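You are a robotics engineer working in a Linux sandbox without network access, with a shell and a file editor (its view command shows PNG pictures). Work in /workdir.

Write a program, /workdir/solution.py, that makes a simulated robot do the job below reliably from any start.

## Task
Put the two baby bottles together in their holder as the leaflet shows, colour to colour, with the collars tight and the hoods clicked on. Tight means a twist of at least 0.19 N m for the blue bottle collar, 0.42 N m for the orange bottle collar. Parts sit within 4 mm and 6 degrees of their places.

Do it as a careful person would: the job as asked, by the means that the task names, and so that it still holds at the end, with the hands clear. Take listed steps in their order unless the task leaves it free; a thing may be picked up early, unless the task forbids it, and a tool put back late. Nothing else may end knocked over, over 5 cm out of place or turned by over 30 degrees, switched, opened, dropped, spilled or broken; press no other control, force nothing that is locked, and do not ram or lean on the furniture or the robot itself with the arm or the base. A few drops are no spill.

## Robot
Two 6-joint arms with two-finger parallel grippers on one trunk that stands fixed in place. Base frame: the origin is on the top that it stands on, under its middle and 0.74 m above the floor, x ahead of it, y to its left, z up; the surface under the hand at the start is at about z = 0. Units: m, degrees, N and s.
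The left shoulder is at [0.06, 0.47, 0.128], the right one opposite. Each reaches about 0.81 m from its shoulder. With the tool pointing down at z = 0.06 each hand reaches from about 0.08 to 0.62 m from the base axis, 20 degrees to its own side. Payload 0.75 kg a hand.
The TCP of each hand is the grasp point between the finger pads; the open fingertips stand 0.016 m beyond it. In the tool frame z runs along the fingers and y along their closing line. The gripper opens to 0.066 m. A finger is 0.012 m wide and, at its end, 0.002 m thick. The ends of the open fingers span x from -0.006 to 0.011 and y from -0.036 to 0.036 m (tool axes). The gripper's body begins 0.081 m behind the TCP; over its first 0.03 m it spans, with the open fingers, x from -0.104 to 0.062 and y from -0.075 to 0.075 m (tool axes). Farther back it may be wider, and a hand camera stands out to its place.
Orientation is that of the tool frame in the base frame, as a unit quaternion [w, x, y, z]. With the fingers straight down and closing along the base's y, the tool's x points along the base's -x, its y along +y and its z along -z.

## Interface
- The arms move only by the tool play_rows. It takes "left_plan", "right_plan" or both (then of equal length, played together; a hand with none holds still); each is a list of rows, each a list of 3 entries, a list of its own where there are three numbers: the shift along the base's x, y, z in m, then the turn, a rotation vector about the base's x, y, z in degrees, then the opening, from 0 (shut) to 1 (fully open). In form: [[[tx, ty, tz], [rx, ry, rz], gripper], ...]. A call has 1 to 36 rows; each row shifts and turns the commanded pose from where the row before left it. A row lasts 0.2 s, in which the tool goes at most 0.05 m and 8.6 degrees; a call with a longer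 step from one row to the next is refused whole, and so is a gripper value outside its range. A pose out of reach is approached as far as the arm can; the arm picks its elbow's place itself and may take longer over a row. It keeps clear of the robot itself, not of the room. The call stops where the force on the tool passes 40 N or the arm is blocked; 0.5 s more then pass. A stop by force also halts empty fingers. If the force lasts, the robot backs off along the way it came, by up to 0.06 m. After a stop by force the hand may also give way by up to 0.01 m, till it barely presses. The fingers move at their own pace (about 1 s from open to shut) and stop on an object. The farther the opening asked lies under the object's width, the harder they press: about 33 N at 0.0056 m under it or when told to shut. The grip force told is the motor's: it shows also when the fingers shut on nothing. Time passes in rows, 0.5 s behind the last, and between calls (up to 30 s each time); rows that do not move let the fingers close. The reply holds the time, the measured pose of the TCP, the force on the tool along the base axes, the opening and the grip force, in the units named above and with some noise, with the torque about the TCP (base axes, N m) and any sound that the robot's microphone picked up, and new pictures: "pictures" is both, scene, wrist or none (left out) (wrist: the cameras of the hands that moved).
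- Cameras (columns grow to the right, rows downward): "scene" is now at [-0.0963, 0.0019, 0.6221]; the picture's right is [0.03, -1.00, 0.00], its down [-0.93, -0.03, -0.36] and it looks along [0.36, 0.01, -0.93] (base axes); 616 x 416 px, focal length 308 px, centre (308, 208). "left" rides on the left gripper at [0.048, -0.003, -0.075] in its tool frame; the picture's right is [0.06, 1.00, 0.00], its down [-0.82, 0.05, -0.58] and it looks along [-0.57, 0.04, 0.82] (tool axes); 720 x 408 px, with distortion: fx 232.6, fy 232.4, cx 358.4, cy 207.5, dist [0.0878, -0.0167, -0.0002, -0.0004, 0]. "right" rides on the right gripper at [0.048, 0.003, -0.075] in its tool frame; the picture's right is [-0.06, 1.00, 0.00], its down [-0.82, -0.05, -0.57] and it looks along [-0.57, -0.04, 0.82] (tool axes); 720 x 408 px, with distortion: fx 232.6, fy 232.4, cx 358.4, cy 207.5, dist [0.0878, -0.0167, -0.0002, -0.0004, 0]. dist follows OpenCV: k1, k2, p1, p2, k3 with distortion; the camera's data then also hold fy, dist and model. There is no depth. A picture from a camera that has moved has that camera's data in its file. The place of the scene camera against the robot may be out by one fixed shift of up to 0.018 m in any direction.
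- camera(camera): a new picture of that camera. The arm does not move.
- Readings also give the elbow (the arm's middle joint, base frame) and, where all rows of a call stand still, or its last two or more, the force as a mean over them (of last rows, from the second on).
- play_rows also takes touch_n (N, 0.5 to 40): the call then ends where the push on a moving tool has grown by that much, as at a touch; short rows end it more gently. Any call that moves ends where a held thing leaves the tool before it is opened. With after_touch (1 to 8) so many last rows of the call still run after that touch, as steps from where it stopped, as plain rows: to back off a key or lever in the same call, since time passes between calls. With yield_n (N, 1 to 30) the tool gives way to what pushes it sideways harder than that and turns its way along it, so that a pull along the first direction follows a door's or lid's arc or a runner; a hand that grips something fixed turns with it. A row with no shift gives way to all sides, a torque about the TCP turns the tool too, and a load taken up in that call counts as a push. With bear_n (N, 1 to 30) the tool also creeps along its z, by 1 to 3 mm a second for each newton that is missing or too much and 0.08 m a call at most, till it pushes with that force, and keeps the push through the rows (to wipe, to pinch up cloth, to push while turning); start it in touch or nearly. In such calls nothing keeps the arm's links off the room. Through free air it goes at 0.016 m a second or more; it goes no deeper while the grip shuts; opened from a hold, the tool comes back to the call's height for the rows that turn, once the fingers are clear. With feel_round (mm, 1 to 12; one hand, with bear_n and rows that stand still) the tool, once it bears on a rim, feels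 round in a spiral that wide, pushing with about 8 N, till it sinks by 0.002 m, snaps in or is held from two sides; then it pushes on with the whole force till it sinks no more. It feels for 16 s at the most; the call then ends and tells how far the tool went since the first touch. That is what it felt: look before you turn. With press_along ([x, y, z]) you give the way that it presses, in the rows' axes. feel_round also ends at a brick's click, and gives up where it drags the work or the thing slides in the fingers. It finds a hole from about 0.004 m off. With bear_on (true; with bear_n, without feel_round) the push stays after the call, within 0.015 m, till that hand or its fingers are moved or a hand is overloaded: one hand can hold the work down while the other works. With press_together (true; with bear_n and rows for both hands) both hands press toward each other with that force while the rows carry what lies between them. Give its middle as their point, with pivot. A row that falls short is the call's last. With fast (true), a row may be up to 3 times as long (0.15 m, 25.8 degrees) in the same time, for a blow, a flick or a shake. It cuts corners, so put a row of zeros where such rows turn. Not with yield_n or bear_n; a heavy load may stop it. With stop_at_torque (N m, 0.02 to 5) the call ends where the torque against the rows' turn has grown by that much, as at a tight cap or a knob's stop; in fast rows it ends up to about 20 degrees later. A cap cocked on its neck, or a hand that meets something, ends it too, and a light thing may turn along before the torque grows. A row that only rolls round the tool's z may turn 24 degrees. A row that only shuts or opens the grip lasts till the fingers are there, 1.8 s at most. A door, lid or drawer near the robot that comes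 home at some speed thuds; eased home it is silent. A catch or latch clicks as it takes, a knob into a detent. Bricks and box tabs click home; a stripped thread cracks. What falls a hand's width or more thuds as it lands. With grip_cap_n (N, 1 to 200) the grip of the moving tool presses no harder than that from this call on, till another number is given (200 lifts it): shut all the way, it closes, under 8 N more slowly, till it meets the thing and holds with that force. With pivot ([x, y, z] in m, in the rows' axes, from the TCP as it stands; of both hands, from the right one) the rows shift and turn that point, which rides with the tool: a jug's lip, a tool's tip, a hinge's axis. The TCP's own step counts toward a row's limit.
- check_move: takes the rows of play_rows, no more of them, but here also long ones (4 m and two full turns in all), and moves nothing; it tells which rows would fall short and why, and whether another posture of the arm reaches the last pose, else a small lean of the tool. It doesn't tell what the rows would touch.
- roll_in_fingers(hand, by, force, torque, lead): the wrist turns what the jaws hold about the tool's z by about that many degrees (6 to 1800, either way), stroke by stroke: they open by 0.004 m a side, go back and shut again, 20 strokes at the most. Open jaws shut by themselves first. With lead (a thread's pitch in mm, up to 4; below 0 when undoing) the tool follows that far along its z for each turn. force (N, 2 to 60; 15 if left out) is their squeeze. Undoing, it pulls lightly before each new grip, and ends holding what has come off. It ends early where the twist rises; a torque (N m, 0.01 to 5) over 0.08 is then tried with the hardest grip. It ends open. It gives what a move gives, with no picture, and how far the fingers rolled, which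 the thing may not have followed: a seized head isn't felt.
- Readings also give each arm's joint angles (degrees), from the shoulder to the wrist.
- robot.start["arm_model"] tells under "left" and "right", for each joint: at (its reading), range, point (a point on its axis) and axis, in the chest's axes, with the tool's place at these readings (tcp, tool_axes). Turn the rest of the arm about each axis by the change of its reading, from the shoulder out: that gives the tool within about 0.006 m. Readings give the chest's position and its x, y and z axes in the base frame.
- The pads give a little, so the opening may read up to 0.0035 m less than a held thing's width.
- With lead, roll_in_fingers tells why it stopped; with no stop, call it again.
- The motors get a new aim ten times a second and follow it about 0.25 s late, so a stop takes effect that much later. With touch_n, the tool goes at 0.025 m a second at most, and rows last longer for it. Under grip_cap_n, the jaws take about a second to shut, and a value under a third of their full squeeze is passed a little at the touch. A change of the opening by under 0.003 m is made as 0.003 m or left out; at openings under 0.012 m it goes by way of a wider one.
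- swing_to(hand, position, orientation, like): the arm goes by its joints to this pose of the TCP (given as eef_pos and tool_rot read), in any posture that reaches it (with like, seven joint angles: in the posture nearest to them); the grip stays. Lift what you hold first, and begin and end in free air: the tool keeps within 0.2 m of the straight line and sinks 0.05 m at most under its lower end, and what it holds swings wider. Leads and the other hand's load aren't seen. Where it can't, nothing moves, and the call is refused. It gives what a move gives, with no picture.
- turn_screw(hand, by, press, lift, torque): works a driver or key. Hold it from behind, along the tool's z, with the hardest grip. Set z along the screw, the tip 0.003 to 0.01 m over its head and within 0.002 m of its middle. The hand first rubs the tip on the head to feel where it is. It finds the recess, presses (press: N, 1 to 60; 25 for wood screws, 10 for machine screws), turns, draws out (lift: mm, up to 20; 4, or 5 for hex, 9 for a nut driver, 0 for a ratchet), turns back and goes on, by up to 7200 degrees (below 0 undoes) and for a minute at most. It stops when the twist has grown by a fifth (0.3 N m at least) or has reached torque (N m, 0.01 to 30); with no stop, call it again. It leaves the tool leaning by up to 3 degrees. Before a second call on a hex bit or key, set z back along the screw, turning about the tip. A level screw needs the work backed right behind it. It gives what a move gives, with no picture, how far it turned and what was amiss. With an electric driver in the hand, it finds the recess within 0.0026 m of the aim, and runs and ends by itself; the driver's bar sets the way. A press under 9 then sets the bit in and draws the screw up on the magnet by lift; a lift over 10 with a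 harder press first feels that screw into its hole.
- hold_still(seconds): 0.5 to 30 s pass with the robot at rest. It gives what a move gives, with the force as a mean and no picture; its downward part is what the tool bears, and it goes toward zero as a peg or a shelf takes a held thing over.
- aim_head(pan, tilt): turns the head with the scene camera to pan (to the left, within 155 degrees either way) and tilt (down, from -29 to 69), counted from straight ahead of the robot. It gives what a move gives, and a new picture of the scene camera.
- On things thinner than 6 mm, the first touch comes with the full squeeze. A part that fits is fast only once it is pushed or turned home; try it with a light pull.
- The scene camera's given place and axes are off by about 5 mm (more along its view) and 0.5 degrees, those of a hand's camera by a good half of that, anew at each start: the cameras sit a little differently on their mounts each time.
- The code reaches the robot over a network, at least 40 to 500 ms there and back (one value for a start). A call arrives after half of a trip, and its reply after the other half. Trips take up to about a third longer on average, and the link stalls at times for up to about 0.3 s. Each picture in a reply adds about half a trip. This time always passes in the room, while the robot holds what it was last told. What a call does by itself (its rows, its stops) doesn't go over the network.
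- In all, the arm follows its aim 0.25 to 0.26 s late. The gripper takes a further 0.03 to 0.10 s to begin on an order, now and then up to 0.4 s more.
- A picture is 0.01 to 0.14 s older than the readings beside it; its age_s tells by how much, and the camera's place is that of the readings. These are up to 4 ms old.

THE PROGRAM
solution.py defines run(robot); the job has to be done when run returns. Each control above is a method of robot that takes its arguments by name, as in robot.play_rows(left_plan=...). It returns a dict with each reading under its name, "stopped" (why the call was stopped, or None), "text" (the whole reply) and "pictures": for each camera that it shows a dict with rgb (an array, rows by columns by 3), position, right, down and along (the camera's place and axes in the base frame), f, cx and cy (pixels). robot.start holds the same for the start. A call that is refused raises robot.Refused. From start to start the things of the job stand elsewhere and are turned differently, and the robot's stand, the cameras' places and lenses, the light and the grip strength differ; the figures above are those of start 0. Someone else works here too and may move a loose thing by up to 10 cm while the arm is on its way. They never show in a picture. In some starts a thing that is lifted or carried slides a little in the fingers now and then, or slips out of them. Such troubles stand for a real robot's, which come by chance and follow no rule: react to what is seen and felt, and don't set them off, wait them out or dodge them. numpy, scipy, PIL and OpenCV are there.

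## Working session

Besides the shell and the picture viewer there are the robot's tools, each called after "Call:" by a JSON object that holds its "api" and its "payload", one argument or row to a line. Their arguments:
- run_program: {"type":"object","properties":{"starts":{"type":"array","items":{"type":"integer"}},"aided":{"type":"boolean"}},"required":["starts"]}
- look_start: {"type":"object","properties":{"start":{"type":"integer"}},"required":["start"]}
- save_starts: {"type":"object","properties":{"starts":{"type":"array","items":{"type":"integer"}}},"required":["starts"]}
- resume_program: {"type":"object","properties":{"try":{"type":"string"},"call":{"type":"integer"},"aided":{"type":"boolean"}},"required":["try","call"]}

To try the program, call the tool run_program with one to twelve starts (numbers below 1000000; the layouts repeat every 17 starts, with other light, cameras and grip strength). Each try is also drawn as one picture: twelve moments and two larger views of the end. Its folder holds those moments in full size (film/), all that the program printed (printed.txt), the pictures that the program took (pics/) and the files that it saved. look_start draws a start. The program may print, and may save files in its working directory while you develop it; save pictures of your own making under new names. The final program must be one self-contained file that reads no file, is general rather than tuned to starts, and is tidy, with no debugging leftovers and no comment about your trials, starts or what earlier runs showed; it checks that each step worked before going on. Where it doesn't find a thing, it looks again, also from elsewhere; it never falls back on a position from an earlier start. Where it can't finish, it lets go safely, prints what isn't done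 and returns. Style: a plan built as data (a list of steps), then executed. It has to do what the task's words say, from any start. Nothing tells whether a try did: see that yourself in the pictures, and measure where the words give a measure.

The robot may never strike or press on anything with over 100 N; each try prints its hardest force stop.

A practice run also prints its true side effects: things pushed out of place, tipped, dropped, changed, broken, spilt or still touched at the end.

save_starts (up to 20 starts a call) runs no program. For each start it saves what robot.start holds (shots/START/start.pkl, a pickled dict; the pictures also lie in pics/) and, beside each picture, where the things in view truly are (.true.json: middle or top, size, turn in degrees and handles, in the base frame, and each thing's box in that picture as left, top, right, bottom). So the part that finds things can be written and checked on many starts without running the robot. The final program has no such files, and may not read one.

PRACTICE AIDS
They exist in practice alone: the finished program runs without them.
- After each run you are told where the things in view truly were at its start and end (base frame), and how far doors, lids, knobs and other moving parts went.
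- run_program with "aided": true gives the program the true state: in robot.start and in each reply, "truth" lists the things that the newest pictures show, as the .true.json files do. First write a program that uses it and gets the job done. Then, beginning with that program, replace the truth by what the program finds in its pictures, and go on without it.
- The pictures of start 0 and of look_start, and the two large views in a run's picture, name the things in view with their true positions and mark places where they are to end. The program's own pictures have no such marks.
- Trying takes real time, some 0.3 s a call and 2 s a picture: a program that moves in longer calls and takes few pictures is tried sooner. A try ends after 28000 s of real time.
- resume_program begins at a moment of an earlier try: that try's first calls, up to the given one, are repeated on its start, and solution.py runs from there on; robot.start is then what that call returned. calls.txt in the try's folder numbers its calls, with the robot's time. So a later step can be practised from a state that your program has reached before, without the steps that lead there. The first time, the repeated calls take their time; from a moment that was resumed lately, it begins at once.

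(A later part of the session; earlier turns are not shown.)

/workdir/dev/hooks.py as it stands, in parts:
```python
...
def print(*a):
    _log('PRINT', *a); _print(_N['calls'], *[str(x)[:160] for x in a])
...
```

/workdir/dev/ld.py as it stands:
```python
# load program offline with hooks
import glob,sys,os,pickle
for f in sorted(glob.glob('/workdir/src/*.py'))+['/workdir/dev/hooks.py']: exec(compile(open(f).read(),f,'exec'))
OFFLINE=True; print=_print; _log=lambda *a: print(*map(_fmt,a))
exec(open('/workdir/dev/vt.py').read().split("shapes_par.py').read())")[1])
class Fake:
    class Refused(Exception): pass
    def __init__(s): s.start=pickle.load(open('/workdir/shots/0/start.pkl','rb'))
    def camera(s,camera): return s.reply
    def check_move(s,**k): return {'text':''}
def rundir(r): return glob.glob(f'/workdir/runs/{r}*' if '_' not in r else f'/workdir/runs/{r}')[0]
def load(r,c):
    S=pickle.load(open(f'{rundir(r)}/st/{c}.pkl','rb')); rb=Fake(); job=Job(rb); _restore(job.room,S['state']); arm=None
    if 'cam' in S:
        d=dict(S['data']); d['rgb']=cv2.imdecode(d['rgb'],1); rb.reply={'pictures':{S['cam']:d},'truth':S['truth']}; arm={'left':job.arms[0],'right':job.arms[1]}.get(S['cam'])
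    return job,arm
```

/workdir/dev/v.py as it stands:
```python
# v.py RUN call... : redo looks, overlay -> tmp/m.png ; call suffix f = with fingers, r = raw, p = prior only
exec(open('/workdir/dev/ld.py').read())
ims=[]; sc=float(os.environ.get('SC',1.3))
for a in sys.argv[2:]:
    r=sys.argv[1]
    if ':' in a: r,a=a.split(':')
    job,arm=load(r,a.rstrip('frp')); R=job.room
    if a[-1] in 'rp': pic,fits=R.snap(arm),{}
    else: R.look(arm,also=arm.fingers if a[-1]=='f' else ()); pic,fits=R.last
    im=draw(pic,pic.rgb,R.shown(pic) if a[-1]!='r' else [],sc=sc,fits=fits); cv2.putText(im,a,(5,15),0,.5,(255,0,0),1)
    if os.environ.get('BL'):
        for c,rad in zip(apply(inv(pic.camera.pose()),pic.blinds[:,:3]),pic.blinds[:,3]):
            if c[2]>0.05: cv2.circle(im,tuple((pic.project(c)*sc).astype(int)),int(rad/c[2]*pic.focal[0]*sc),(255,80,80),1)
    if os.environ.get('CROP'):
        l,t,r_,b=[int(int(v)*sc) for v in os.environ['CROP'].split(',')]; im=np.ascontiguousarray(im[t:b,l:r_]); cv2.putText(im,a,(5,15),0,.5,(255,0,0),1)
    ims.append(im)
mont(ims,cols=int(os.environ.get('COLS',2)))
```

```bash
cd /workdir && python3 - <<'EOF'
import pickle,numpy as np
for run,a,b in [('024_start3',450,470),('024_start3',528,545),('024_start4',470,500),('024_start2',660,680)]:
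    L=pickle.load(open(f'runs/{run}/log.pkl','rb'))
    print(run,[(n,r[h+'_opening'],r[h+'_grip_force']) for n,h,aim,read,pose,r in L if a<=n<=b])
EOF
export OMP_NUM_THREADS=1 OPENBLAS_NUM_THREADS=1; SC=2 CROP=200,60,520,408 COLS=2 python3 dev/v.py 024_start3 457r 461r 535r 538r >/dev/null
```

```text
024_start3 [(450, 0.0659, 0.1), (452, 0.0659, 0.0), (453, 0.0464, 10.1), (454, 0.0464, 10.8), (456, 0.0464, 10.1), (458, 0.0464, 10.2), (459, 0.0464, 10.6), (460, 0.0493, 12.1), (462, 0.0493, 12.2), (463, 0.0493, 12.4), (464, 0.0493, 12.3), (465, 0.0491, 12.0), (466, 0.0491, 11.2), (468, 0.0491, 12.0), (469, 0.0491, 11.7), (470, 0.0489, 10.8)]
024_start3 [(528, 0.0655, 0.1), (529, 0.0655, 0.1), (530, 0.0655, 0.0), (531, 0.0464, 10.1), (532, 0.0462, 9.9), (534, 0.0462, 10.5), (536, 0.0462, 10.0), (537, 0.0491, 12.0), (539, 0.0491, 11.9), (540, 0.0489, 11.3), (541, 0.0489, 11.2), (543, 0.0489, 11.2), (544, 0.0489, 11.4), (545, 0.0489, 11.2)]
024_start4 [(470, 0.0659, 0.0), (471, 0.0466, 9.1), (472, 0.0466, 9.8), (474, 0.0466, 10.1), (476, 0.0466, 10.1), (477, 0.0488, 14.7), (479, 0.0488, 14.2), (480, 0.0488, 14.2), (481, 0.0488, 14.2), (482, 0.0488, 12.7), (483, 0.0488, 12.3), (484, 0.0659, 0.2), (486, 0.0659, 0.1), (487, 0.0659, 0.0), (489, 0.0141, 0.1), (490, 0.0141, 0.0), (491, 0.0141, 0.1), (492, 0.0141, 0.0), (493, 0.0141, 0.0), (494, 0.0141, 0.0), (495, 0.0141, 0.0), (496, 0.0141, 0.2), (497, 0.0141, 0.0), (498, 0.0141, 0.4), (499, 0.0141, 0.1), (500, 0.0141, 0.0)]
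024_start2 [(660, 0.0655, 0.1), (662, 0.0655, 0.1), (663, 0.0655, 0.0), (665, 0.0655, 0.0), (666, 0.0655, 0.0), (667, 0.0471, 9.5), (668, 0.0471, 9.8), (670, 0.0471, 9.5), (672, 0.0471, 10.0), (673, 0.0495, 13.8), (675, 0.0495, 14.5), (676, 0.0495, 14.2), (677, 0.0496, 12.4), (678, 0.0496, 13.1), (679, 0.0656, 0.1)]
```

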